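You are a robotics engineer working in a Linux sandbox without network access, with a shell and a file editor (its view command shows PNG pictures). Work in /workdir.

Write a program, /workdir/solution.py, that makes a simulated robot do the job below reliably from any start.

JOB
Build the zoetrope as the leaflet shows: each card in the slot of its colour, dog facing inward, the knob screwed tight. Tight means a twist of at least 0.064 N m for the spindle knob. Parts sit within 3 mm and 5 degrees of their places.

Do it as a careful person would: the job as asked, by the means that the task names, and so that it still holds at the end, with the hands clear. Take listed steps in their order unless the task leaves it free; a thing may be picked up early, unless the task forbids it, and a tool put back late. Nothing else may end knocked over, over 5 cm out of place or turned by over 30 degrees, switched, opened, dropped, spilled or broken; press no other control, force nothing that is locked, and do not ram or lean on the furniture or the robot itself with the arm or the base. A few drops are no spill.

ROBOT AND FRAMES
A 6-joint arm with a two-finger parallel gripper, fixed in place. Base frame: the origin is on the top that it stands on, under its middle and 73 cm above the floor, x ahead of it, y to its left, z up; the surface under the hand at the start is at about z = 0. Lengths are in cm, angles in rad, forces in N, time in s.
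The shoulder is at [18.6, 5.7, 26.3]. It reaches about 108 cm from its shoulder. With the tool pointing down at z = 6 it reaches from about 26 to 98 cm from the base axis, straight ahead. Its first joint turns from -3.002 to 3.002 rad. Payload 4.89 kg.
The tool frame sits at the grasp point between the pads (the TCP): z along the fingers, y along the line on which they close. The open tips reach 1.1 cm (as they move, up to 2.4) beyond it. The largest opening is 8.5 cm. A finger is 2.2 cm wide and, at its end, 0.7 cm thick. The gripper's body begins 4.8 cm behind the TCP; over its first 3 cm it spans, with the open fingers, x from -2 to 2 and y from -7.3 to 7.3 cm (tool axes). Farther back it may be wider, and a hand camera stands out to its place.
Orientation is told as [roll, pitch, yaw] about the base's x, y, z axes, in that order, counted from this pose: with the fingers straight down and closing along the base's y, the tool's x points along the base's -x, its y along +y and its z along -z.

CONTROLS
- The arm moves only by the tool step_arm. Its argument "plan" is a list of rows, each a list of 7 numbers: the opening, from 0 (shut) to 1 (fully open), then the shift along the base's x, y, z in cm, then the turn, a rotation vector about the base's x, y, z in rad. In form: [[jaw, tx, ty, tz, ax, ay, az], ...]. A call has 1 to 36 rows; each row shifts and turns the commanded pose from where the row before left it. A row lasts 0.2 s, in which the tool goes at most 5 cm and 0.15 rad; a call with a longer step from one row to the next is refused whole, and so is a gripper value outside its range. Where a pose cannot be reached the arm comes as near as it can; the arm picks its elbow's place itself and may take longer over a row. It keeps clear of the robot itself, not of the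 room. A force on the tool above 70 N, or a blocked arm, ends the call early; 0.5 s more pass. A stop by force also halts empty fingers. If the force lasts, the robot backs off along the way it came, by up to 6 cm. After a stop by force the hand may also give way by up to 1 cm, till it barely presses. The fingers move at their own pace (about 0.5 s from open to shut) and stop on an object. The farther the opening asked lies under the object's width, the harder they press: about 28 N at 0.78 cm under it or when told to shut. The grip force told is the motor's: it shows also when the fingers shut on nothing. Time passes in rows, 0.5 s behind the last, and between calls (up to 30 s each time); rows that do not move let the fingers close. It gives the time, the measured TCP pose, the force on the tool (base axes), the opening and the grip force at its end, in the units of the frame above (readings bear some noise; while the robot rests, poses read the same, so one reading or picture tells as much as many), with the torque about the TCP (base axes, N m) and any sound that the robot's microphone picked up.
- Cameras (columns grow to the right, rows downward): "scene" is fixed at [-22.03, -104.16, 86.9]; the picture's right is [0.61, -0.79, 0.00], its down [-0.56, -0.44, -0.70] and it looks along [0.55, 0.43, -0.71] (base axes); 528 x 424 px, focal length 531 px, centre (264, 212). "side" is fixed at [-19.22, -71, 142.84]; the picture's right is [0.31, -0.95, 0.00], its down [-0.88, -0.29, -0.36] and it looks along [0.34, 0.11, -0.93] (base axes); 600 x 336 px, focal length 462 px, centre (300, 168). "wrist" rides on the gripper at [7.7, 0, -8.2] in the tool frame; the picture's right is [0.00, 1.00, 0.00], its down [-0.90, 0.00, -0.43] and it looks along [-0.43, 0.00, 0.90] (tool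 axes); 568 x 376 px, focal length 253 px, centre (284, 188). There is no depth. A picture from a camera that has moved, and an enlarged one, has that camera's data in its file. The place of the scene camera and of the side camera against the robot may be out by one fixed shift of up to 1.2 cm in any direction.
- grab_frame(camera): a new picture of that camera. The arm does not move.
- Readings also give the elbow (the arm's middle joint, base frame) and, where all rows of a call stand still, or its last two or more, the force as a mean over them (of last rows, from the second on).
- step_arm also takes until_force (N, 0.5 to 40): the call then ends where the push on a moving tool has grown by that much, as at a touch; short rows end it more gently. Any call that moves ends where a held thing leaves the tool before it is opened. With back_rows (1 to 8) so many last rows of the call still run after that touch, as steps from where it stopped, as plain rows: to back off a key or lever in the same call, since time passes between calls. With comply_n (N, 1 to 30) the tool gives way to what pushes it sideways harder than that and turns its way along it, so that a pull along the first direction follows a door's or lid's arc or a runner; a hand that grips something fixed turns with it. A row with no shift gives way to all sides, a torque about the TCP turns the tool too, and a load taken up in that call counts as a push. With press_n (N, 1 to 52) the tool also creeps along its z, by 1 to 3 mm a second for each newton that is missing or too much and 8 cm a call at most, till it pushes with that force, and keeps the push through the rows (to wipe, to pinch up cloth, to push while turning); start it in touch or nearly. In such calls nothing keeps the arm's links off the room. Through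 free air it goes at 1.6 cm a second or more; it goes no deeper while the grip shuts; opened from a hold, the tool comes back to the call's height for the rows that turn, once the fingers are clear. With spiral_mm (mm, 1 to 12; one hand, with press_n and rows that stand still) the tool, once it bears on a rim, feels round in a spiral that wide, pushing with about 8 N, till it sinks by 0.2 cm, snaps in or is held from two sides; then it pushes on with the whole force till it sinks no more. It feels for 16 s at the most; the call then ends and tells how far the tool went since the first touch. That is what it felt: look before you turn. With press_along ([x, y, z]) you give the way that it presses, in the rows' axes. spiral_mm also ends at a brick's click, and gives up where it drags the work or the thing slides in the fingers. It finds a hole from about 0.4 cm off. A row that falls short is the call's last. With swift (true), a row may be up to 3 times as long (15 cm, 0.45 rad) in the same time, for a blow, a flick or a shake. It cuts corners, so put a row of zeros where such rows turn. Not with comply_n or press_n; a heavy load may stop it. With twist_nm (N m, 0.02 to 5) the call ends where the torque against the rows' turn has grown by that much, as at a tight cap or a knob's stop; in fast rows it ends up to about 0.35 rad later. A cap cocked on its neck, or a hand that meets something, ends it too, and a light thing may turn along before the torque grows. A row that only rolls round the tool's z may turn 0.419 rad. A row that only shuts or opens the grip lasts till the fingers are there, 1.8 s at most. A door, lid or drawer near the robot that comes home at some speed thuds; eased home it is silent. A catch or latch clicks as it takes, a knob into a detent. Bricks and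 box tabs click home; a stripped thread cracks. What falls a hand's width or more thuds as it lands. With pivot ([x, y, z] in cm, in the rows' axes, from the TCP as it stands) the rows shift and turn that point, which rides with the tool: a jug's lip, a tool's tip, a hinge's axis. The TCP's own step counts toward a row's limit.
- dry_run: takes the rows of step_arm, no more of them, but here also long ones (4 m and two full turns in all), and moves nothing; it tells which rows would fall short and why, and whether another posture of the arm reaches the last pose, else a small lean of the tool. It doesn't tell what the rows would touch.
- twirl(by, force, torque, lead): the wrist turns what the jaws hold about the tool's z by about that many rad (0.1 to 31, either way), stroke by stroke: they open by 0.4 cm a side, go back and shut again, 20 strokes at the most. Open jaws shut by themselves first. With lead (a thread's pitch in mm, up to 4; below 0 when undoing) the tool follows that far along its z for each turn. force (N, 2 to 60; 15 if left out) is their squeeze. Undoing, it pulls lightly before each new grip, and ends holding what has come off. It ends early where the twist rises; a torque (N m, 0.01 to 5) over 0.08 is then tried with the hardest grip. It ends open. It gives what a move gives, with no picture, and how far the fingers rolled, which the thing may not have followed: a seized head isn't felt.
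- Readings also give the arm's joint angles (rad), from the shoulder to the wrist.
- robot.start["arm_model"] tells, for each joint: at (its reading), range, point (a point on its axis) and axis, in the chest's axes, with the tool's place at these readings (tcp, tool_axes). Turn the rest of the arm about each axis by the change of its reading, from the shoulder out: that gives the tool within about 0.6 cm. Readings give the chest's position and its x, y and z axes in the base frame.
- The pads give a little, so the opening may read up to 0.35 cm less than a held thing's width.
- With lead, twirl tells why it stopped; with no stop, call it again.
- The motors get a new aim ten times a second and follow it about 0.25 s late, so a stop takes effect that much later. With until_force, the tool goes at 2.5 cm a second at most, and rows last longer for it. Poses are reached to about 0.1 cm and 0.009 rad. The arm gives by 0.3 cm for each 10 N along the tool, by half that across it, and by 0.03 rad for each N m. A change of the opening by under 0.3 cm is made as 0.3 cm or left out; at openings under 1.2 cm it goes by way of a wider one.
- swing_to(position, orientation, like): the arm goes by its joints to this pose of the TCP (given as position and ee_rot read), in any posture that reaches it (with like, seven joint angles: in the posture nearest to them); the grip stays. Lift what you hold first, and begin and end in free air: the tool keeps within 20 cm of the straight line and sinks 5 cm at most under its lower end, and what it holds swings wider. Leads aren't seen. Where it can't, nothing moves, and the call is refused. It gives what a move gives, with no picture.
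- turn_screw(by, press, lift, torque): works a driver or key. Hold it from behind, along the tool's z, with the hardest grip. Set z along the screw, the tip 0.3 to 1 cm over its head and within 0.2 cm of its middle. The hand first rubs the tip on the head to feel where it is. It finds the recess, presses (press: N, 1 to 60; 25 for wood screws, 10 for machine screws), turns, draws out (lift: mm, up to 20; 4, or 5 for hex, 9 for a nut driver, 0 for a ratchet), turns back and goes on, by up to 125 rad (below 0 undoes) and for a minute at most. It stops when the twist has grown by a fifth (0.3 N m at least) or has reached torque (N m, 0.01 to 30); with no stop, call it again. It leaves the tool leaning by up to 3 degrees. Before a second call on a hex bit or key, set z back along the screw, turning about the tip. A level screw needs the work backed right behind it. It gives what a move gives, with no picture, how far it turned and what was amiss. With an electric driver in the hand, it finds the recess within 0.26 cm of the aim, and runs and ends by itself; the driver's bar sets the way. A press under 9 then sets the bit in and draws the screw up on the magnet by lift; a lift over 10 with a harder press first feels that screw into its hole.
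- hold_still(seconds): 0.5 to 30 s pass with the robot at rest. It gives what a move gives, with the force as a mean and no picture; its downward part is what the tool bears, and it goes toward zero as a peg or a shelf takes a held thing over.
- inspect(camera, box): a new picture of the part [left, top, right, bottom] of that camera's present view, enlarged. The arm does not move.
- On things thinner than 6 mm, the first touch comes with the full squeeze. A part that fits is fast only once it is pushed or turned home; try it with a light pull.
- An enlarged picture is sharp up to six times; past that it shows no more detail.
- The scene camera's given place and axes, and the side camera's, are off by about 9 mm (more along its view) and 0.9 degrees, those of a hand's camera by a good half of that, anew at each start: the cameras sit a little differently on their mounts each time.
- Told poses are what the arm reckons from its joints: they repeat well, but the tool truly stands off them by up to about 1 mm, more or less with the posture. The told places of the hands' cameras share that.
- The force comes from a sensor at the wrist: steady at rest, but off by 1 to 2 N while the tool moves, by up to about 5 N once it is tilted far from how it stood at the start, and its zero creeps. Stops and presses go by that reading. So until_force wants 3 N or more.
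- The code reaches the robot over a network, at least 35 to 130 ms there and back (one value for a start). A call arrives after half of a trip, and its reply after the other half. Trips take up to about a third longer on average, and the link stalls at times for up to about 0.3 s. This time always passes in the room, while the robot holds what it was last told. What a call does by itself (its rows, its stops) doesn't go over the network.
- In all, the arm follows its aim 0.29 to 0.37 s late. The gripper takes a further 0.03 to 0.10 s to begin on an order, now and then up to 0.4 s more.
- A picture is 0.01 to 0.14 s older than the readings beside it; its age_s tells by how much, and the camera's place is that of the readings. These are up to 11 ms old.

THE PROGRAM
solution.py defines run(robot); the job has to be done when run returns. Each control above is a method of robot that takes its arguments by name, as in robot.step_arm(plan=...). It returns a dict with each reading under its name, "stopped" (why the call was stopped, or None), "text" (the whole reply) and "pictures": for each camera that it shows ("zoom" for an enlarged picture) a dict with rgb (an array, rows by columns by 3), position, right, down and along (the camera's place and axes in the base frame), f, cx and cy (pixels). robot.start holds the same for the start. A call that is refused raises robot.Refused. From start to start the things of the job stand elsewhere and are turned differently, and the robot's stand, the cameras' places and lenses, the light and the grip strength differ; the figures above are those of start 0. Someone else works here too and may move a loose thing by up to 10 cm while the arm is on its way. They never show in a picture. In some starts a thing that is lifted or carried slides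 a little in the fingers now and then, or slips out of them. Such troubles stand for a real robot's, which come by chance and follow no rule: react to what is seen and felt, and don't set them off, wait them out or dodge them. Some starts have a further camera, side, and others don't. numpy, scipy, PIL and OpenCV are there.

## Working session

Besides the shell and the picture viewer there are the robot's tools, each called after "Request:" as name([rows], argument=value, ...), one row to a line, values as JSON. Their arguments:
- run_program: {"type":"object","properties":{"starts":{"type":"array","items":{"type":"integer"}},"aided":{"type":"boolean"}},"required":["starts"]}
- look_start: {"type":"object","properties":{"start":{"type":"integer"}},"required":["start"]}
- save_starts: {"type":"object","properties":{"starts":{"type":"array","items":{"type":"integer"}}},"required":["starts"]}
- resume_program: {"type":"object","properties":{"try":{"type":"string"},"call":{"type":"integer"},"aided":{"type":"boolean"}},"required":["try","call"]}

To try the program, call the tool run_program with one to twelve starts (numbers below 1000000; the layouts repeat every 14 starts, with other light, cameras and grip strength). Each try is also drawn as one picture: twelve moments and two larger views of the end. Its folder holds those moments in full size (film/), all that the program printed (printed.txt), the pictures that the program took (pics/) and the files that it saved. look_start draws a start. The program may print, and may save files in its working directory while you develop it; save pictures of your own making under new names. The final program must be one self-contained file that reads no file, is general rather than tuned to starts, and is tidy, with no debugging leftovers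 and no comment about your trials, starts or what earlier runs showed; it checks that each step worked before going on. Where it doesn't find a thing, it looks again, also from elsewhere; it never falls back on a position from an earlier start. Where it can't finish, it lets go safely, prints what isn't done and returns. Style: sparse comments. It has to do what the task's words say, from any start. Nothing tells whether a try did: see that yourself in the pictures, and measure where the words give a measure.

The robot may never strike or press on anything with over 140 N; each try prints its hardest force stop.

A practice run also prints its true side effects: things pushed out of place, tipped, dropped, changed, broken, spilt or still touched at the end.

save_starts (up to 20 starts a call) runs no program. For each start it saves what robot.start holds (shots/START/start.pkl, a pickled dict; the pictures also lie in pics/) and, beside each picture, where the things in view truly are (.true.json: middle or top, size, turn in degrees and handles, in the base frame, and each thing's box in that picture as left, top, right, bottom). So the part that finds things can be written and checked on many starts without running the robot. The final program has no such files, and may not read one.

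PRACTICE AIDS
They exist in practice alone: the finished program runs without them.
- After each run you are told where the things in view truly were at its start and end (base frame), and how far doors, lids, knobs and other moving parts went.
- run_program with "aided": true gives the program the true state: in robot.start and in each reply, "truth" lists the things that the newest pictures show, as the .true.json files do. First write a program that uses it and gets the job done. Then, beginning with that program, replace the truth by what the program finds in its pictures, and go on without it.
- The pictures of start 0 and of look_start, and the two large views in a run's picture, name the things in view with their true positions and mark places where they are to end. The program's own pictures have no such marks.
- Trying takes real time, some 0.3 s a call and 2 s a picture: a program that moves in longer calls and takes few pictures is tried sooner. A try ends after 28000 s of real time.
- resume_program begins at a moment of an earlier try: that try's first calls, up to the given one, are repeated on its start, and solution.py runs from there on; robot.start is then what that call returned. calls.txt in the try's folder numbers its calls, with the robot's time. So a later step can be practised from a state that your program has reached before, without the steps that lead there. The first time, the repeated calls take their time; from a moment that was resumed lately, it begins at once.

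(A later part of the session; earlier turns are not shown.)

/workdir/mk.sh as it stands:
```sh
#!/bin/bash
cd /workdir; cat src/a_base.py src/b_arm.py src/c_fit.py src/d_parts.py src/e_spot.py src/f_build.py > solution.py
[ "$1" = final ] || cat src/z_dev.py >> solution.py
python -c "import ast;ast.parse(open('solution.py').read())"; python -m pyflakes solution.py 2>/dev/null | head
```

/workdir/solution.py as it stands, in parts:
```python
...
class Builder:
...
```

```bash
cd /workdir; sed -n 1,400p src/f_build.py
```

```text
SURVEY_HEIGHT, LOOK_HEIGHT = 34.0, 22.0
ROLLS = np.linspace(-2.85, 2.85, 21)
LEANS = (0.0, 0.12, 0.24, 0.36, 0.45, 0.52)
FLAT = (1, 1, 0, 0, 0, 0)
PROBES = np.array([(0.0, 0.0)] * 2 + [size * heading(a * PI / 3) for size in (0.09, 0.17) for a in (0, 3, 1, 4, 2, 5)])


def grip_pose(part, point, yaw, lean=0.0):
    """The tool gripping a part whose underside is at `point`, leaning in the plane of the pads."""
    axes = attitude(yaw, heading(yaw) * lean)
    corner = 0.0 if part is WASHER else max(0.0, 1.1 * math.sin(abs(lean)) - (0.5 if part is KNOB else 0.0))
    return Pose(point + UP * (part.tips + corner) - axes[:, 2] * tip_reach(part.width), axes)


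def edge_grips(pose, angle, height=CARD_TALL - 1.7):
    """The tool on the long edges of a card, at an angle to its length; no pad reaches into the table."""
    for side, yaw in itertools.product((1, -1), (PI / 2, -PI / 2)):
        grip = pose * Pose(UP * height, turn([side * angle, 0.0, 0.0]) @ attitude(yaw))
        grip = grip.nudged([0, 0, 0.5 - tip_reach(2 * CARD_HALF), 0, 0, 0])
        grip = raised(grip, max(0.0, 0.04 - grip.world(box((-1.1, 1.1), (-3, 3), (tip_reach(2 * CARD_HALF),)))[:, 2].min()))
        if -grip.axes[2, 2] > 0.65 and grip.world(hand_points(2 * CARD_HALF))[:, 2].min() > -0.5:
            yield grip


class Builder:
    def __init__(self, robot):
        self.robot, self.arm = robot, Arm(robot)
        self.bench = self.foot = self.wheel = None
        self.part = self.held = self.origin = None
        self.top, self.brought, self.stray, self.tried = 9.7, set(), None, []
        self.knob_on, self.turned, self.tight = False, 0.0, False

    # Moving about

    def lowest(self, tool):
        """The height of the lowest point of the hand and what it holds."""
        points = hand_points(0.0)
        if self.part:
            points = np.vstack([points, self.held.world(self.part.hull())])
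        return float(tool.world(points)[:, 2].min())

    def clear(self, tool):
        """A pose, raised if need be to pass over everything, even if the held part slides."""
        return raised(tool, max(0.0, self.top + 1.3 + (self.part.tall - self.part.tips if self.part else 0.0) - self.lowest(tool)))

    def within_reach(self, tool):
        """A pose to look from, shifted as far as the arm needs."""
        arm, (yaw, lean) = self.arm, yaw_and_lean(tool.axes)
        for back in (0.0, 2.0, 4.0, 6.0, 9.0, 12.0, 0.0):
            xy = tool.at[:2] - back * arm.strain(tool.at)
            pose = arm.pose(xy, tool.at[2], arm.roll(xy, yaw), lean)
            if arm.can_reach([pose]):
                break
        return pose

    def headroom(self, tools):
        if self.bench is None or self.bench.walls is None:
            return 0.0
        points = hand_points(max(self.arm.opening, self.arm.width))
        if self.part:
            points = np.vstack([points, self.held.world(self.part.hull())])
        return self.bench.headroom(np.vstack([tool.world(points) for tool in tools]))

    def travel(self, goal):
        arm, above = self.arm, self.clear(goal)
        arm.rise(self.clear(arm.tool).at[2])
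        lift = self.headroom(arm.path(above, 2.0)) if norm(goal.at[:2] - arm.tool.at[:2]) > 8 else 0.0
        if lift and arm.can_reach([raised(arm.tool, lift), raised(above, lift)]):
            print("   lift", lift)
            arm.rise(arm.tool.at[2] + lift)
            above = raised(above, lift)
        arm.go(above, 2.5 if self.part else 4.0)
        if above.at[2] > goal.at[2] + 0.05 and not arm.sink(goal.at[2], 0.5, 7.0):
            raise Trouble("the hand met something on its way down")

    def obstacles(self, xy, spare):
        points = [self.bench.obstacles(xy, spare)]
        if self.wheel:
            points.append(self.wheel.world(drum(TURNTABLE.radius, 1.0, TURNTABLE.tall)))
            points += [(self.wheel * slot(CARDS.index(card))).world(CARD_TOP) for card in self.brought]
        return np.vstack(points)

    def choose(self, options):
        """The cheapest of (cost, poses) that the arm can run through; grips that were tried in vain come last."""
        def tried(pose):
            return any(norm(pose.at - other.at) < 0.5 and abs(pose.axes[:, 1] @ other.axes[:, 1]) > 0.9 for other in self.tried)

        for _, poses in sorted(options, key=lambda option: (tried(option[1][0]), option[0]))[:40]:
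            if self.arm.can_reach([way for pose in poses for way in (self.clear(pose), pose)]):
                return poses
        return None

    # Finding things

    def find_foot(self):
        arm = self.arm
        views = [View(picture) for picture in self.robot.start["pictures"].values()]
        arm.come_forward(SURVEY_HEIGHT)
        for angle in (-0.7, 0.0, -1.2, 0.6, 1.2):
            seen = [sighting for view in views for sighting in spot_foot(view, arm.axis, 100)]
            for _, pose in sorted(seen, key=lambda a: -sum(score for score, b in seen if norm(a[1].at - b.at) < 6))[:3]:
                self.foot = pose
                if self.refind_foot(SURVEY_HEIGHT):
                    return
            views = []
            for roll in (-2.1, 0.0, 2.1):
                arm.move(arm.pose(arm.axis + 48 * heading(angle), SURVEY_HEIGHT + 4, roll))
                views.append(arm.look())
            views += self.fixed_views()
        raise Trouble("the foot is nowhere to be seen")

    def fixed_views(self):
        cameras = [name for name in self.robot.start["pictures"] if name != "wrist"]
        return [View(self.robot.grab_frame(camera=name)["pictures"][name]) for name in cameras]

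    def refind_foot(self, z=LOOK_HEIGHT + 4):
        for roll in (0.0, 2.1, -2.1):
            view = self.overlook(self.foot.at, z, roll)
            seen = spot_turntable(view, self.foot.at, 20, TURNTABLE_SEAT) if self.wheel else spot_foot(view, self.foot.at, 20)
            if seen:
                self.foot = standing(seen[0][1].at)
                self.wheel = self.wheel and seen[0][1]
                return True
        return False

    def calibrate(self):
        """Finds how the hand camera sits, from pictures of the foot taken from all round."""
        arm, foot, mount, views = self.arm, self.foot, self.arm.mount, []
        for roll, z, aside in ((0, 26, 0), (0, 12.5, 0), (1.4, 12.5, 0), (1.4, 30, 10), (1.4, 30, -10), (2.8, 26, 0), (2.8, 12.5, 0),
                               (-1.4, 30, 10), (-1.4, 30, -10), (-1.4, 12.5, 0), (-2.8, 12.5, 0)):
            yaw = arm.mid_yaw(foot.at) + roll
            xy = foot.at[:2] + 2 * heading(yaw) + aside * heading(yaw + PI / 2)
            self.travel(self.within_reach(arm.pose(xy, z, arm.roll(xy, yaw))))
            views.append(arm.look(foot.world(drum(8.2, 0, 1))))
            if not any(norm(pose.at - foot.at) < 3 for _, pose in spot_foot(views[-1], foot.at, 14)):
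                raise Trouble("the foot has moved")

        def placed(x):
            for view in views:
                view.eye = view.tool * mount.nudged(x[:6])
            return Pose(foot.at + vec(x[6:8], 0), np.diag([1 + x[8], 1 + x[8], 1]))

        x = np.zeros(9)
        for reach in (1.5, 0.7, 0.3, 0.15, 0.1):
            pose = placed(x)
            marks = [trace(view, pose, foot_shape(view.eye.at - pose.at), reach) for view in views]

            def misfits(d):
                moved = placed(d)
                return [edge_misfit(view, moved, m) for view, m in zip(views, marks)]

            x = solve(lambda d: np.concatenate(misfits(d)), x, [0.5] * 3 + [0.01] * 3 + [2, 2, 0.005], max(reach / 3, 0.02))
        if min(np.sum(np.abs(r) < 0.15) / max(m[3], 1) for r, m in zip(misfits(x), marks)) < 0.7:
            raise Trouble("the pictures of the foot do not agree")
        arm.mount, self.foot = mount.nudged(x[:6]), standing(placed(x).at)

    def prepare(self):
        if self.foot is None or not self.refind_foot():
            self.find_foot()
        self.calibrate()
        self.bench = Bench(self.foot.at)
        self.survey()

    def survey(self):
        for roll in (-2.35, -0.8, 0.8, 2.35):
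            self.note(self.overlook(self.foot.at, SURVEY_HEIGHT, roll))
        for view in self.fixed_views():
            self.note(view)

    def note(self, view):
        """Records the loose parts that a picture shows."""
        for z in (1.0, 4.0, SPINDLE_TOP + 1.5):
            view.block(self.foot.world(drum(1.8, z, 0.0)))
        if self.wheel:
            view.block(self.wheel.world(drum(8.0, 0.0, self.top - TURNTABLE_SEAT if self.top > 10 else TURNTABLE.tall)))
        return self.bench.note(view)

    def overlook(self, xy, z=LOOK_HEIGHT, roll=0.0):
        """A wide picture of a place, from above it or as near as the arm gets."""
        arm, xy = self.arm, np.array(xy[:2])
        start = self.bench.inward(xy) if self.bench else xy
        home = arm.axis + 58 * heading(float(np.clip(bearing(start - arm.axis), -1.2, 1.2)))
        for at in np.linspace(start, home, 2 + int(norm(home - start) / 3)):
            pose = arm.pose(at, z, roll if norm(at - xy) < 5 else arm.roll(at, bearing(xy - at) + roll / 5))
            if arm.can_reach([pose]):
                break
        if not self.part:
            arm.opening = FULL_OPENING
        lifted = raised(pose, self.headroom([pose]))
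        self.travel(lifted if lifted.at[2] > z and arm.can_reach([lifted]) else pose)
        return self.look()

    def look(self, points=None):
        view = self.arm.look(points)
        if self.part:
            view.block((self.arm.tool * self.held).world(self.part.hull(0.25)))
        return view

    def search(self, part):
        """Looks about until a part is sighted: by its fellows, round the foot, then farther out."""
        fellows = list(filter(None, map(self.bench.best, CARDS))) if part in CARDS else []
        for pose in fellows:
            self.note(self.overlook(pose.world([0, 7 * np.sign(pose.local(self.foot.at)[1]), 0]), LOOK_HEIGHT + 4))
            if self.bench.best(part):
                return
        self.bench.false = []
        self.survey()
        for distance in (20, 36):
            for angle in np.arange(8) * PI / 4 + bearing(self.arm.outward(self.foot.at)):
                xy = self.foot.at[:2] + distance * heading(angle)
                if not self.bench.best(part) and self.bench.openness(xy, 9) > 0.45:
                    self.note(self.overlook(xy, 30.0, self.arm.roll(xy, angle)))
        if not self.bench.best(part):
            raise Trouble(f"the {part.name} is nowhere to be seen")

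    def locate(self, part):
        """Where a loose part stands now, to within a few millimetres."""
        for _ in range(6):
            if not self.bench.best(part):
                self.search(part)
            guess = self.bench.best(part)
            for side in (1, -1):
                if part in CARDS:
                    view = self.overlook(guess.world([0, 7 * side * np.sign(guess.local(self.foot.at)[1]), 0]), LOOK_HEIGHT + 2)
                else:
                    view = self.overlook(guess.at, LOOK_HEIGHT, 1.0 - side)
                self.bench.forget(part, guess)
                near = [s[2] for s in self.note(view) if s[0] is part and norm(s[2].at - guess.at) < 13]
                if near:
                    return min(near, key=lambda pose: norm(pose.at - guess.at))
        raise Trouble(f"the {part.name} is not where it seemed to be")

    def measure(self, part, rough):
        """The exact pose of a round part under the hand, or None if it is not there."""
        view = self.look(rough.world(part.hull(1.0)))
        if part is TURNTABLE:
            match, rough = dial(view, rough)
            rough = likeliest(view, part.shape, [rough.nudged([x, y, 0, 0, 0, a]) for x, y, a in grid((0.4, 0.1), (0.4, 0.1), (0.08, 0.02))])
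            pose, quality = fit([view], part.shape, rough, (1, 1, 0.03, 0, 0, 0.1), (0.2, 0.1, 0.06))
            return pose if match > 0.7 and quality > 0.5 else None
        results = {}
        for kind in (COLLAR, KNOB) if part in (COLLAR, KNOB) else (part,):
            guess = likeliest(view, kind.shape, [rough.nudged([x, y, 0, 0, 0, 0]) for x, y in grid((1.04, 0.08), (1.04, 0.08))])
            results[kind] = fit([view], kind.shape, guess, FLAT, (0.3, 0.15, 0.1))
        kind = max(results, key=lambda k: results[k][1])
        pose, quality = results[kind]
        if kind is not part and quality > 0.55:
            self.bench.rule_out(part, pose)
        return pose if kind is part and quality > 0.55 else None

    def measure_stand(self):
        """Measures the foot, or the turntable on it, under the hand; tells whether it is there."""
        if self.wheel:
            pose = self.measure(TURNTABLE, self.wheel)
        else:
            view = self.look(self.foot.world(drum(7.5, 0, 1)))
            pose, quality = fit([view], foot_shape, self.foot, FLAT, (0.8, 0.4, 0.2, 0.1))
            pose = pose if quality > 0.6 else None
        if pose:
            self.foot, self.wheel = standing(pose.at), self.wheel and pose
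        return pose is not None

    def view_stand(self, pose_for):
        """Takes the hand to `pose_for()` and measures the stand from there, finding it anew if it has moved."""
        for _ in range(3):
            self.travel(pose_for())
            if self.measure_stand():
                return
            if not self.refind_foot():
                break
        raise Trouble("the foot is not to be made out")

    # Taking and holding

    def leanings(self, spots, leans=LEANS):
        """For each lean, those (point, yaw) at which it helps the arm, with the lean's sign."""
        helps = [heading(yaw) @ self.arm.strain(point) for point, yaw in spots]
        for lean in leans:
            yield [(*spot, math.copysign(lean, way)) for spot, way in zip(spots, helps) if not lean or abs(way) > 0.85]

    def plan_grip(self, part, pose, leans=LEANS):
        """The grip on a round part that is in reach and keeps the hand clearest."""
        arm, hand = self.arm, hand_points(part.width + 2.2)
        obstacles = self.obstacles(pose.at, part.radius + (2.7 if pose.at[2] > 2 else 1.2))
        spots = [(pose.at, yaw) for yaw in arm.mid_yaw(pose.at) + ROLLS]
        if part is RING:
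            spots = [(pose.at + vec(7.15 * heading(a), 0), a + side) for a in np.arange(24) * PI / 12 for side in (PI / 2, -PI / 2)]
        for choices in self.leanings(spots, leans):
            options = []
            for point, yaw, lean in choices:
                grip = grip_pose(part, point, yaw, lean)
                cost = 0.05 * abs(arm.roll(point, yaw)) + 0.3 * max(0, 34 - arm.radius(point)) + 3 * max(lean, 0)
                options.append((cost - clearance(grip, hand, obstacles), [grip]))
            chosen = self.choose(sorted(options, key=lambda option: option[0])[:6])
            if chosen:
                return chosen[0]
        return None

    def take(self, part, pose, grip):
        """Goes down on a part from above its grip, and lifts it."""
        self.arm.trim(raised(grip, part.tall - part.tips + (1.6 if part is TURNTABLE else 0.9)))
        if not self.arm.sink(grip.at[2], 0.3, 5.0):
            self.tried.append(grip)
            raise Trouble(f"the fingers met something on the way to the {part.name}")
        self.lift(part, pose, grip)

    def take_lightly(self, part, pose, grip):
        """Takes a thin part by its edges, with the fingertips felt down to what it lies on."""
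        arm = self.arm
        self.tried.append(grip)
        arm.opening = part.width + 1.0
        self.travel(raised(grip, 3.5))
        arm.trim(raised(grip, 3.0))
        if not (arm.sink(grip.at[2] + 0.6, 0.3, 4.0) and arm.sink(grip.at[2] - 0.5, 0.06, 3.0)):
            if arm.tool.at[2] > grip.at[2] + 0.3:
                raise Trouble(f"the fingers met something on the way to the {part.name}")
            arm.shift(grip.axes[:, 2] * (tip_reach(arm.opening) - tip_reach(part.width)))
        for spare in (0.6, 0.25):
            arm.jaws(part.width + spare)
        self.lift(part, pose, grip, 0.0 if part is WASHER else part.width - 0.2)

    def lift(self, part, pose, grip, opening=0.0):
        arm = self.arm
        if not max(part.width - 0.4, 0.15) < arm.jaws(opening) < part.width + 0.25:
            raise Trouble(f"the jaws shut to {arm.width} cm, which is not the {part.name}")
        self.held = arm.tool.inverse() * pose
        self.held.at[1] = grip.local(pose.at)[1]
        self.part, self.origin = part, pose
        self.bench.forget(part, pose, 2.5)
        arm.rise(arm.tool.at[2] + 2, 0.5)
        arm.rise(self.clear(arm.tool).at[2], 2.0)
        self.check_hold()

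    def holds(self):
        return self.part is not None and self.arm.width > max(self.part.width - 0.6, 0.15) and self.arm.reply["finger_force"] > 4

    def check_hold(self):
        if not self.holds():
            raise Trouble("it slipped out of the fingers")

    def pick(self, part):
        arm = self.arm
        for _ in range(8 if part is TURNTABLE else 4):
            rough = self.locate(part)
            grip = self.plan_grip(part, rough)
            too_far = not grip and part is TURNTABLE
            if too_far:
                grip = self.plan_grip(part, standing(rough.at[:2] - 6.1 * arm.outward(rough.at), SLOT_TOP - 0.5), LEANS + (0.64, 0.76))
            if not grip:
                raise Trouble(f"the {part.name} is out of reach")
            arm.opening = 0.0 if too_far else part.width + 2.2
            self.travel(raised(grip, 9.0 if part.radius > 5 else 5.5))
            pose = self.measure(part, rough)
            if pose:
                grip = Pose(grip.at + vec(pose.at - rough.at, 0), grip.axes)
                if not too_far:
                    return self.take(part, pose, grip)
                self.draw_near(pose, grip)
            elif part is WASHER:
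                pose = self.measure(part, standing(rough.at))
                grip = pose and self.plan_grip(part, pose)
                if grip:
                    return self.take_lightly(part, pose, raised(grip, 0.3))
        raise Trouble(f"the {part.name} is not to be made out from close by")

    def draw_near(self, pose, over_rim):
        """Slides the turntable toward the robot, the clearest way, with the fingertips pressed on its rim."""
        arm, obstacles = self.arm, self.obstacles(pose.at, TURNTABLE.radius + 1.2)
        bodies = np.vstack([hand_points(0.0), over_rim.local(pose.world(drum(TURNTABLE.radius, 0.0, 0.0)))])
        ways = [vec(-4.0 * heading(bearing(arm.outward(pose.at)) + a), 0) for a in sorted(np.linspace(-1.35, 1.35, 9), key=abs)]
        way = min(ways, key=lambda d: sum(crowding(Pose(over_rim.at + k * d, over_rim.axes), bodies, obstacles) / k for k in (1, 2)))
        self.travel(over_rim)
        arm.sink(over_rim.at[2] - 1.5, 0.1, 3.0)
        arm.shift(way, 0.3, press_n=4.0, press_along=[0.0, 0.0, -1.0])
        self.bench.move(TURNTABLE, pose, Pose(pose.at + way, pose.axes))

    def measure_hold(self, knocked=False):
        """Measures how the held part sits in the fingers."""
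        self.check_hold()
        part, pose = self.part, self.arm.tool * self.held
        view = self.arm.look(np.vstack([raised(pose, dz).world(part.hull(0.6)) for dz in (0.0, part.tips - part.tall)]))
        held = fit_held_card(view, part, self.held, knocked) if part in CARDS else fit_hold(view, part, self.held)
        if not held:
            raise Trouble(f"the {part.name} is not to be made out in the fingers")
        self.held = held

    def holding(self, pose):
        """The tool's pose that puts the held part at `pose`."""
        return pose * self.held.inverse()

    def underside(self):
        return float((self.arm.tool * self.held).at[2])

    def lower(self, z, step, force):
        """Lowers the held part's underside to a height; tells whether nothing was met."""
        free = self.arm.sink(self.arm.tool.at[2] + z - self.underside(), step, force)
        self.check_hold()
        return free
```

```bash
cd /workdir; sed -n 401,780p src/f_build.py; cat src/z_dev.py src/x_drop2.py
```

```text
    def release(self):
        arm, self.part = self.arm, None
        arm.jaws(arm.width + 1.3)
        arm.rise(arm.tool.at[2] + 2.5, 1.0)
        arm.rise(self.clear(arm.tool).at[2])

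    def recover(self):
        """Puts back what the hand holds and takes the hand up."""
        arm, part = self.arm, self.origin and self.part
        try:
            arm.jaws(arm.opening)
            if part and self.holds():
                self.travel(self.holding(raised(self.origin, 2.0)))
                arm.trim(self.holding(raised(self.origin, 2.0)))
                self.lower(self.origin.at[2] - 0.3, 0.1, 5.0)
        except Trouble as trouble:
            print(f"  while putting back: {trouble}")
        if part:
            self.stray = standing(arm.tool.world(self.held.at), part.rest, self.origin.yaw)
            self.bench.move(part, self.origin, self.stray)
        self.release()

    # The spindle

    def plan_placing(self, z, rolls=ROLLS[1:-1], liked=0.0):
        """The yaw of the held part over the spindle that is in reach and keeps the hand clearest."""
        arm, hand = self.arm, hand_points(self.part.width + 1.3)
        obstacles = self.obstacles(self.foot.at, 8.5)
        plain = self.holding(standing(self.foot.at, z))
        options = []
        for roll in rolls:
            tool = swung(plain, self.foot.at, roll - arm.roll(self.foot.at, yaw_and_lean(plain.axes)[0]))
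            options.append((0.2 * abs(roll - liked) - clearance(tool, hand, obstacles), [tool]))
        chosen = self.choose(options)
        if not chosen:
            raise Trouble("the foot is out of reach")
        return (chosen[0] * self.held).yaw

    def over_spindle(self, yaw, aside=(0.0, 0.0)):
        """Brings the held part just above the spindle's tip."""
        def tool(z):
            return self.holding(standing(self.foot.at[:2] + aside, z, yaw))

        if self.part is TURNTABLE:
            self.travel(tool(SPINDLE_TOP + 1.5))
        else:
            self.view_stand(lambda: tool(SPINDLE_TOP + 2.0))
        self.measure_hold()
        self.arm.trim(tool(SPINDLE_TOP + 1.2))
        self.arm.trim(tool(SPINDLE_TOP + 0.4))

    def thread(self, part, seat):
        """Slides a part down the spindle."""
        self.pick(part)
        yaw = self.plan_placing(seat, liked=-2.5 if part is TURNTABLE else 0.0)
        for aside in PROBES[:4 if part is TURNTABLE else None]:
            self.over_spindle(yaw, aside)
            landed = (self.lower(SPINDLE_TOP - 0.8, 0.1, 8.0) and self.lower(seat + 0.5, 0.4, 10.0)
                      and not self.lower(seat - 1.0, 0.08, 5.0))
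            if landed and abs(self.underside() - seat) < (0.6 if part is WASHER else 0.35):
                break
            print(f"  the {part.name} stopped {self.underside() - seat:.1f} cm above its seat")
        else:
            raise Trouble(f"the {part.name} does not go on")
        if part is TURNTABLE:
            self.wheel = standing(self.foot.at, seat, (self.arm.tool * self.held).yaw)
        self.release()

    def threaded(self, part, seat):
        """Whether a part is seen to be on the spindle."""
        for roll in (0.0, 2.0):
            self.view_stand(lambda: self.arm.pose(self.foot.at, 17.0, roll))
            pose = self.measure(part, raised(self.foot, seat) if part is not TURNTABLE else self.wheel or raised(self.foot, seat))
            if pose and norm(pose.at[:2] - self.foot.at[:2]) < 0.25:
                self.wheel = pose if part is TURNTABLE else self.wheel
                return True
        return False

    def fit_knob(self):
        arm = self.arm
        if self.knob_on and self.threaded(KNOB, KNOB_SEAT + 0.4):
            grip = grip_pose(KNOB, vec(self.foot.at, KNOB_SEAT), arm.mid_yaw(self.foot.at) + 2.6)
            arm.opening = KNOB.width + 1.3
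            self.travel(raised(grip, 3.5))
            arm.trim(raised(grip, 3.5))
            if not arm.sink(grip.at[2], 0.3, 5.0):
                raise Trouble("the fingers met something on the way to the knob")
            arm.jaws(0.0)
            self.part, self.held = KNOB, arm.tool.inverse() * raised(self.foot, KNOB_SEAT)
        else:
            self.turned = 0.0
            self.pick(KNOB)
            self.over_spindle(self.plan_placing(SPINDLE_TOP, liked=2.6))
            if self.lower(SPINDLE_TOP - 0.8, 0.08, 5.0):
                raise Trouble("the knob missed the spindle")
        self.knob_on, self.origin = True, None
        self.screw()

    def stroke(self, angle, step, **options):
        """Turns the hand clockwise about the spindle; gives how far it got."""
        arm, before = self.arm, yaw_and_lean(self.arm.tool.axes)[0]
        rows = max(1, min(36, int(angle / step)))
        arm.follow([swung(arm.aim, self.foot.at, -step * k) for k in range(1, rows + 1)], **options)
        return (before - yaw_and_lean(arm.tool.axes)[0] + 0.3) % (2 * PI) - 0.3

    def screw(self):
        arm, limit = self.arm, self.turned + 70
        while self.turned < limit:
            room = arm.roll(arm.tool.at, yaw_and_lean(arm.tool.axes)[0]) + 2.5
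            if room > 0.5:
                self.turned += self.stroke(room, 0.14, press_n=3.0, press_along=[0.0, 0.0, -1.0], twist_nm=0.08)
                self.check_hold()
                if arm.reply["stopped"] and self.tighten():
                    break
                continue
            self.part = None
            arm.jaws(KNOB.width + 1.3)
            arm.trim(arm.pose(self.foot.at, arm.tool.at[2], 2.6))
            arm.jaws(0.0)
            self.part = KNOB
            self.check_hold()
        else:
            raise Trouble("the knob does not get tight")
        print("turned", self.turned, self.underside())
        if self.turned < 20:
            raise Trouble("the knob binds before it is home")
        self.tight = True
        self.release()

    def tighten(self):
        """Turns on gently until the knob is home; tells whether it holds the twist asked for."""
        twists = []
        while len(twists) < 9 and not (len(twists) > 1 and min(twists[-2:]) > 0.17):
            self.stroke(0.04, 0.04)
            twists.append(self.arm.reply["torque"][2])
        print("twists", twists)
        return np.mean(twists[-3:]) > 1.5 * TIGHT

    # Cards

    def measure_card(self, card, rough):
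        """The exact pose of a card, from a picture of either face, or None if it is not there."""
        arm, views = self.arm, []
        yaw = rough.yaw + (PI if abs(arm.roll(rough.at, rough.yaw)) > PI / 2 else 0)
        for choices in self.leanings([(rough.at, yaw)]):
            planned = self.choose([(0, [grip_pose(card, rough.at + vec(2.2 * heading(yaw) + 3.3 * side * heading(yaw + PI / 2), 12.0 - card.tips), yaw, lean)
                                        for side in (1, -1)]) for _, _, lean in choices])
            if planned:
                break
        else:
            raise Trouble(f"the {card.name} is out of reach")
        arm.opening = 2.4
        for tool in planned:
            self.travel(tool)
            views.append(arm.look(rough.world(box((-4, 4), (-1.5, 1.5), (2, CARD_TALL)))))
        pose = fit_card(card, views, rough)
        if not pose:
            return None
        light = {}
        for view in views:
            side = np.sign(pose.local(view.eye.at)[1])
            face = pose.world(box(np.linspace(-2, 2, 7), (side * CARD_THICK / 2,), np.linspace(2.5, 5.8, 7)))
            light[side] = np.percentile(view.sample(view.project(face))[:, 1], 70)
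        if len(light) < 2 or max(light.values()) < 1.5 * min(light.values()):
            return None
        pose = pose if light[1] > light[-1] else pose.nudged([0, 0, 0, 0, 0, PI])
        return Pose(pose.at, turn(UP * pose.yaw) @ turn([0.0, -math.asin(pose.axes[2, 0]), 0.0]))

    def find_card(self, k):
        """The exact pose of a card, which is first stood up if it has fallen; or None."""
        card = CARDS[k]
        pose = self.measure_card(card, self.wheel * slot(k)) if card in self.brought else None
        if not pose and not self.stray:
            rough = self.locate(card)
            pose = self.measure_card(card, rough)
            self.stray = None if pose else rough
        if not pose:
            self.stray = self.stand_up(card)
            pose = self.stray and self.measure_card(card, self.stray)
        return pose

    def stand_up(self, card):
        """Moves a stray card by its edges until it stands upright; gives its pose, or None."""
        arm = self.arm
        edgewise = Part(card.name, band_shape, None, CARD_HALF, CARD_TALL, 2 * CARD_HALF, CARD_TALL - 2.4)
        for _ in range(6):
            xy = self.stray.world(UP * CARD_TALL / 2)
            views = [self.overlook(xy, LOOK_HEIGHT, roll) for roll in (-2.1, 0.0, 2.1)]
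            for view in views:
                view.block(self.wheel.world(TURNTABLE.hull()))
            pose = fit_fallen_card(card, views, xy)
            print("   fallen", pose and (pose.world(UP * 3.9), pose.axes[2]))
            if not pose or pose.axes[2, 2] > 0.997:
                return pose and standing(pose.at, pose.at[2], pose.yaw)
            for view in views:
                self.note(view)
            self.bench.forget(card, pose, self.bench.HALF)
            grip = self.plan_edge_grip(pose)
            place = self.plan_clearing(pose.inverse() * grip)
            self.take_lightly(edgewise, pose, grip)
            self.travel(raised(self.holding(place), 2.0))
            arm.trim(raised(self.holding(place), 1.0))
            self.lower(-0.6, 0.08, 3.0)
            self.release()
            self.stray = place
        return None

    def plan_edge_grip(self, pose):
        """The clearest grip on a fallen card; one that can stand it up at once is preferred."""
        hand, obstacles = hand_points(2 * CARD_HALF + 1.0), self.obstacles(pose.world(UP * CARD_TALL / 2), 5.5)
        grips = [(0, grip) for angle in (0.0, 0.4, PI / 4) for grip in edge_grips(pose, angle)]
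        grips += [(4, grip) for angle in (1.2, PI / 2, 1.9) for height in (1.7, 3.9, 6.1) for grip in edge_grips(pose, angle, height)]
        chosen = self.choose([(cost + 6 * (1 + grip.axes[2, 2]) + crowding(grip, hand, obstacles), [grip]) for cost, grip in grips])
        if not chosen:
            raise Trouble("it lies where it cannot be taken")
        return chosen[0]

    def plan_clearing(self, grip):
        """Where a card so gripped can be stood on the bare table, or else laid flat to be taken anew."""
        upright, hand = -grip.axes[2, 2] > 0.65, hand_points(2 * CARD_HALF + 1.0)
        flat = Pose([0.0, 0.0, CARD_THICK / 2], turn([-math.copysign(PI / 2, grip.axes[1, 2]), 0.0, 0.0])) * Pose(-UP * CARD_TALL / 2)
        for xy in itertools.islice(self.bench.clearings(), 8):
            obstacles, options = self.obstacles(xy, 0.0), []
            for yaw in np.arange(12) * PI / 6:
                place = standing(xy, 0.0, yaw) * (Pose([0.0, 0.0, 0.0]) if upright else flat)
                tools = [place * grip] + ([] if upright else list(edge_grips(place, PI / 4)))
                if self.headroom(tools) < 2 and min(clearance(tool, hand, obstacles) for tool in tools) > 1.5:
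                    options.append((max(abs(self.arm.roll(xy, yaw_and_lean(tool.axes)[0])) for tool in tools), tools))
            chosen = self.choose(options)
            if chosen:
                return chosen[0] * grip.inverse()
        raise Trouble("there is no room to set a card down")

    def plan_card(self, card, pose, place):
        """A grip on a card with which the arm can both take it and set it in."""
        for choices in self.leanings([(pose.at, pose.yaw), (pose.at, pose.yaw + PI)]):
            options = []
            for _, yaw, lean in choices:
                grip = grip_pose(card, pose.world(UP * card.tips) - UP * card.tips, yaw, lean)
                poses = [grip, raised(grip, self.top + 4.2 - pose.at[2]), place * pose.inverse() * grip]
                options.append((max(abs(self.arm.roll(p.at, yaw_and_lean(p.axes)[0])) for p in poses), poses))
            chosen = self.choose([option for option in options if option[0] < self.arm.roll_limit - 0.05])
            if chosen:
                return chosen[0]
        return None

    def view_wheel(self, axes=None, z=16.0):
        """Measures the turntable with the camera about over its middle."""
        def tool():
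            pose = self.clear(Pose(UP * z, self.arm.pose(self.foot.at, 0).axes if axes is None else axes))
            eye, ray = pose.world(self.arm.mount.at), pose.axes @ [-0.15, 0.0, 1.0]
            return self.within_reach(Pose(pose.at + vec(self.foot.at - eye + ray * (eye[2] - TURNTABLE_SEAT) / ray[2], 0), pose.axes))

        self.view_stand(tool)

    def spin(self, k):
        """Turns the turntable a little by its rim at an empty slot."""
        arm = self.arm
        self.view_wheel()
        place = self.wheel * slot(k)
        yaw = place.yaw + (PI if abs(arm.roll(place.at, place.yaw)) > PI / 2 else 0)
        grip = Pose(vec(place.world([0, -0.1, 0]), TURNTABLE_SEAT + 1.3 + tip_reach(2.0)), attitude(yaw))
        arm.opening = 3.6
        self.travel(raised(grip, 1.5))
        arm.trim(raised(grip, 1.5))
        if not arm.sink(grip.at[2], 0.3, 5.0) or abs(arm.jaws(1.8) - 1.9) > 0.4:
            raise Trouble("the fingers did not get hold of the turntable's rim")
        angle = math.copysign(0.36, arm.roll(place.at, yaw))
        arm.follow([swung(arm.aim, self.foot.at, angle * t) for t in np.linspace(0.1, 1, 10)], until_force=12.0)
        self.wheel = swung(self.wheel, self.foot.at, angle)
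        self.release()
        self.view_wheel()

    def set_card(self, k):
        arm, card = self.arm, CARDS[k]
        self.top = TURNTABLE_SEAT + SLOT_FLOOR + CARD_TALL
        for _ in range(4):
            pose = self.find_card(k)
            grip = pose and self.plan_card(card, pose, self.wheel * slot(k))
            if grip:
                break
            if pose:
                self.spin(k)
        else:
            raise Trouble(f"found no way to take the {card.name}")
        arm.opening = 2.0
        self.travel(raised(grip, card.tall - card.tips + 1.0))
        self.take(card, pose, grip)
        mouth = TURNTABLE_SEAT + SLOT_TOP
        for tried, (x, y) in enumerate(PROBES[:10]):
            self.view_wheel(self.holding(self.wheel * slot(k)).axes)
            self.measure_hold(knocked=tried > 0)
            place = (self.wheel * slot(k)).nudged([1.5 * x, y, 0, 0, 0, 0])
            arm.trim(self.clear(self.holding(place)))
            self.brought.add(card)
            if self.lower(mouth + 0.7, 0.5, 4.0):
                arm.trim(self.holding(raised(place, SLOT_TOP - SLOT_FLOOR + 0.6)))
                if self.lower(mouth - 0.85, 0.1, 7.0) and self.lower(place.at[2] - 1.0, 0.1, 4.0):
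                    continue
            if self.underside() > mouth - 0.75:
                self.measure_hold()
            if self.underside() < mouth - 0.75:
                return self.release()
            print(f"  the {card.name} stopped {self.underside() - place.at[2]:.1f} cm above its seat")
        raise Trouble(f"the {card.name} does not go in")

    def card_stands(self, k):
        """Whether a card is seen to be in its slot."""
        def seated(pose):
            print("   card check", k, pose and np.round(place.local(pose.at), 2))
            return pose is not None and norm(pose.at - place.at) < 0.4 and norm(rotvec(pose.axes @ place.axes.T)) < 0.08

        card, yaw = CARDS[k], (self.wheel * slot(k)).yaw
        if card not in self.brought:
            return False
        self.view_wheel(attitude(yaw + (PI if abs(self.arm.roll(self.foot.at, yaw)) > PI / 2 else 0)))
        place = self.wheel * slot(k)
        return seated(fit_card(card, [self.look(place.world(card.hull(1.0)))], place)) or seated(self.measure_card(card, place))

    # Ring

    def set_ring(self):
        arm = self.arm
        self.view_wheel()
        self.pick(RING)
        self.measure_hold()
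        yaw = self.plan_placing(RING_SEAT)
        self.travel(self.holding(standing(self.foot.at, self.top + 1.5, yaw)))
        self.measure_hold()
        arm.trim(self.holding(standing(self.foot.at, self.top + 0.6, yaw)))
        self.lower(RING_SEAT - 0.3, 0.08, 4.0)
        print("ring at", self.underside())
        self.top = RING_SEAT + RING.tall + 0.8
        self.release()

    def ring_sits(self):
        self.view_wheel(z=24.0)
        seat = raised(self.foot, RING_SEAT)
        pose, quality = fit([self.look(seat.world(RING.hull(1.0)))], ring_shape, seat, (1, 1, 0.5, 0.05, 0.05, 0), (0.8, 0.4, 0.2, 0.1))
        print("   ring check", np.round(pose.at - seat.at, 2), np.round(np.degrees(pose.axes[:2, 2]), 1), quality)
        return quality > 0.5 and norm(pose.at - seat.at) < 0.35

    def attempt(self, name, step, check, *arguments):
        """Tries a step until it is seen to be done; tells whether it is."""
        self.stray, self.tried = None, []
        for _ in range(5):
            try:
                try:
                    step(*arguments)
                except FAULTS as trouble:
                    print(f"Trouble with {name}: {trouble}")
                    self.recover()
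                if check(*arguments):
                    return True
            except FAULTS as trouble:
                print(f"Trouble with {name}: {trouble}")
        return False

    def build(self):
        steps = [("the foot", self.prepare, lambda: self.bench is not None),
                 ("the collar", self.thread, self.threaded, COLLAR, FOOT_TOP),
                 ("the first washer", self.thread, self.threaded, WASHER, COLLAR_TOP),
                 ("the turntable", self.thread, self.threaded, TURNTABLE, TURNTABLE_SEAT),
                 ("the second washer", self.thread, self.threaded, WASHER, HUB_TOP),
                 ("the knob", self.fit_knob, lambda: self.tight),
                 *[(f"the {card.name}", self.set_card, self.card_stands, k) for k, card in enumerate(CARDS)],
                 ("the ring", self.set_ring, self.ring_sits)]
        for done, step in enumerate(steps):
            if not self.attempt(*step):
                print("Not done:", ", ".join(name for name, *_ in steps[done:]))
                break
        else:
            print("The zoetrope is built.")
        self.arm.rise(LOOK_HEIGHT + 4)


def run(robot):
    Builder(robot).build()


# ---- development logging ----
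import pickle, inspect as _inspect, time as _time
np.set_printoptions(precision=2, suppress=True, linewidth=200)
LOG, STATE = [], {"calls": 0, "t": 0, "truth": {}}
_print = print
_dev = open("dev.txt", "w")
def print(*a, **k):
    _print(f"[{STATE['calls']} {STATE['t']:.0f}s]", *a, **k, flush=True, file=_dev)
    if str(a[0]).startswith(("Not done", "The zoe")): _print(*a)
class Spy:
    def __init__(s, robot): s.robot = robot; s.start = robot.start; s.Refused = robot.Refused
    def __getattr__(s, n):
        f = getattr(s.robot, n)
        def g(**k):
            r = f(**k); STATE["calls"] += 1; STATE["t"] = r.get("time_s", STATE["t"])
            for t in r.get("truth", []): STATE["truth"].setdefault(t["name"], {})
            if "truth" in r and r.get("pictures"): STATE["last"] = r["truth"]
            extra = [l for l in r["text"].split("\n") if n == "step_arm" and not l.startswith(("time_s", "position", "ee_rot", "wrist_force", "mean force", "torque", "width", "finger_force", "joint", "elbow", "chest", "truth", "stops so far"))]
            if STATE["calls"] > 1500 + STATE.get("extra", 0): raise RuntimeError("too long")
            if extra: print("   !", [e[:70] for e in extra], r["position"], "F", r["wrist_force"], "w", r["width"])
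            return r
        return g
_look = Arm.look
def look(self, points=None):
    v = _look(self, points); v.call = STATE["calls"]
    v.entry = dict(w=self.width, call=v.call, truth=STATE.get("last"), fits=[])
    tag = "/".join(f.function for f in _inspect.stack(0)[1:5] if f.function not in ("look", "g", "wrapped"))
    LOG.append((tag, dict(rgb=v.rgb, f=v.f, cx=v.centre[0] + .5, cy=v.centre[1] + .5, position=v.eye.at, right=v.eye.axes[:, 0], down=v.eye.axes[:, 1], along=v.eye.axes[:, 2]), (v.tool.at, v.tool.axes), v.entry))
    return v
Arm.look = look
_fit = fit
def fit(views, shape, guess, spread, reaches):
    p, q = _fit(views, shape, guess, spread, reaches)
    for v in views:
        v.entry["fits"].append((q, np.vstack([p.world(o[0]) for o in shape(p.local(v.eye.at))])))
    if len(views) < 3: print("     fit", shape.__name__, p.at, f"q={q:.2f}")
    return p, q
def wrap_method(name, after=None):
    f = getattr(Builder, name)
    def wrapped(self, *a, **k):
        before = self.held
        if not after: print(" >", name, *[getattr(x, "name", getattr(x, "at", x)) for x in a if not callable(x)])
        r = f(self, *a, **k)
        if after: after(self, before, r, a)
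        return r
    setattr(Builder, name, wrapped)
_recover = Builder.recover
def recover(self):
    part = self.part
    _recover(self)
    if part:
        self.overlook(self.arm.tool.at)
        for t in STATE.get("last", []):
            if norm(np.array(t["centre"][:2]) - self.arm.tool.at[:2]) < 16: print("   NOTE after", part.name, "|", t["name"], t["centre"], t["tilt"]) if (t["tilt"] > 1 or part.name.split()[-1] in t["name"] and "card" not in t["name"]) else 0
Builder.recover = recover
def _held(self, before, r, a):
    d = before.inverse() * self.held
    print("     hold change", self.held.at - before.at, np.degrees(rotvec(self.held.axes @ before.axes.T)), "w", self.arm.width)
    LOG[-1][3]["held"] = (self.held.at, self.held.axes); LOG[-1][3]["held0"] = (before.at, before.axes); LOG[-1][3]["part"] = self.part.name
    if STATE.get("last"):
        p = self.arm.tool * self.held
        mid = p.world([0, 0, {"turntable": 1.4}.get(self.part.name, self.part.tall / 2)])
        t = min(STATE["last"], key=lambda t: norm(t["centre"] - mid)); print("     truth", t["name"], t["centre"] - mid, "tilt", t["tilt"], "mine", round(np.degrees(math.acos(min(1, p.axes[2, 2]))), 1))
for n in ("thread", "fit_knob", "set_card", "set_ring", "search", "survey", "refind_foot", "draw_near", "spin", "recover", "take", "stand_up", "take_lightly"): wrap_method(n)
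wrap_method("plan_edge_grip", lambda s, b, r, a: print("   edge grip", r.at, r.axes[:, 2], a[0].local(r.at)))
wrap_method("lift", lambda s, b, r, a: print("   lifted", s.arm.width, s.arm.reply["finger_force"]))
wrap_method("plan_clearing", lambda s, b, r, a: print("   clearing", r.at, r.axes[2], yaw_and_lean((r * a[0]).axes)))
wrap_method("threaded", lambda s, b, r, a: print("   threaded", a[0].name, r))
wrap_method("measure_hold", _held)
wrap_method("lower", lambda s, b, r, a: print("     lower", np.round(a[0], 2), r, round(s.underside(), 2), s.arm.force))
wrap_method("locate", lambda s, b, r, a: print("   located", a[0].name, r.at, round(np.degrees(r.yaw))))
wrap_method("plan_grip", lambda s, b, r, a: print("   grip", r and (r.at, round(s.arm.roll(r.at, yaw_and_lean(r.axes)[0]), 2), yaw_and_lean(r.axes)[1])))
wrap_method("calibrate", lambda s, b, r, a: print("   calibrated", s.foot.at, s.arm.mount.at))
def run(robot):
    t0 = _time.process_time()
    try: Builder(Spy(robot)).build()
    except Exception:
        import traceback; print(traceback.format_exc()); _print("CRASH")
    finally:
        print("cpu", round(_time.process_time() - t0))
        pickle.dump(LOG, open("log.pkl", "wb"))

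STATE["extra"] = 4000
_rng = np.random.default_rng(int(_time.time()) % 100000)
_take = Builder.take
_dropped = {}
def take(self, part, pose, grip):
    _take(self, part, pose, grip)
    if _dropped.get(part, 0) >= DROPS.get(part.name.split()[-1], 0) or (part in CARDS and _rng.uniform() > 0.5): 
        _dropped[part] = 9
        return
    _dropped[part] = _dropped.get(part, 0) + 1
    arm = self.arm
    way = self.foot.at[:2] - pose.at[:2]
    d = way / norm(way) * _rng.choice([0, _rng.uniform(0, 1) * max(norm(way) - 9, 1)], p=[0.3, 0.7])
    goal = Pose(arm.tool.at + vec(d, 0), turn(UP * _rng.uniform(-0.3, 0.3) * (norm(d) > 0)) @ arm.tool.axes)
    arm.move(goal, 2.5)
    w = arm.width
    arm.opening = w + 0.5
    arm.follow([Pose(arm.aim.at + vec(d / max(norm(d), 1) * k * 0.8, 0), arm.aim.axes) for k in range(1, 4)])
    arm.jaws(0.0)
    print("DROPPED", part.name, "from", pose.at, "at", arm.tool.at)
    raise Trouble("it slipped out of the fingers")
Builder.take = take
def recover(self):
    part = self.part
    _recover(self)
    if part:
        self.overlook(self.arm.tool.at); LOG[-1][3]["drop"] = part.name
        for t in STATE.get("last", []):
            if norm(np.array(t["centre"][:2]) - self.arm.tool.at[:2]) < 20 and part.name.split()[-1] in t["name"] and "rack" not in t["name"] and (t["tilt"] > 4 or part not in CARDS): print("   NOTE after", part.name, "|", t["name"], t["centre"], t["tilt"])
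Builder.recover = recover
```

```bash
cd /workdir; tail -12 solution.py; ./mk.sh; cat src/x_drop2.py >> solution.py; cat >> solution.py <<'EOF'

DROPS = {"washer": 2, "card": 1}
FAULTS = (Trouble,)
def _fk(self): self.tight = True
Builder.fit_knob = _fk
EOF
python -c "import ast;ast.parse(open('solution.py').read())"; cp solution.py /tmp/drop_build.py
```

```text
def recover(self):
    part = self.part
    _recover(self)
    if part:
        self.overlook(self.arm.tool.at); LOG[-1][3]["drop"] = part.name
        for t in STATE.get("last", []):
            if norm(np.array(t["centre"][:2]) - self.arm.tool.at[:2]) < 20 and part.name.split()[-1] in t["name"] and "rack" not in t["name"] and (t["tilt"] > 4 or part not in CARDS): print("   NOTE after", part.name, "|", t["name"], t["centre"], t["tilt"])
Builder.recover = recover
DROPS = {"washer": 2, "card": 1}
FAULTS = (Trouble,)
def fit_knob(self): self.tight = True
Builder.fit_knob = fit_knob
```

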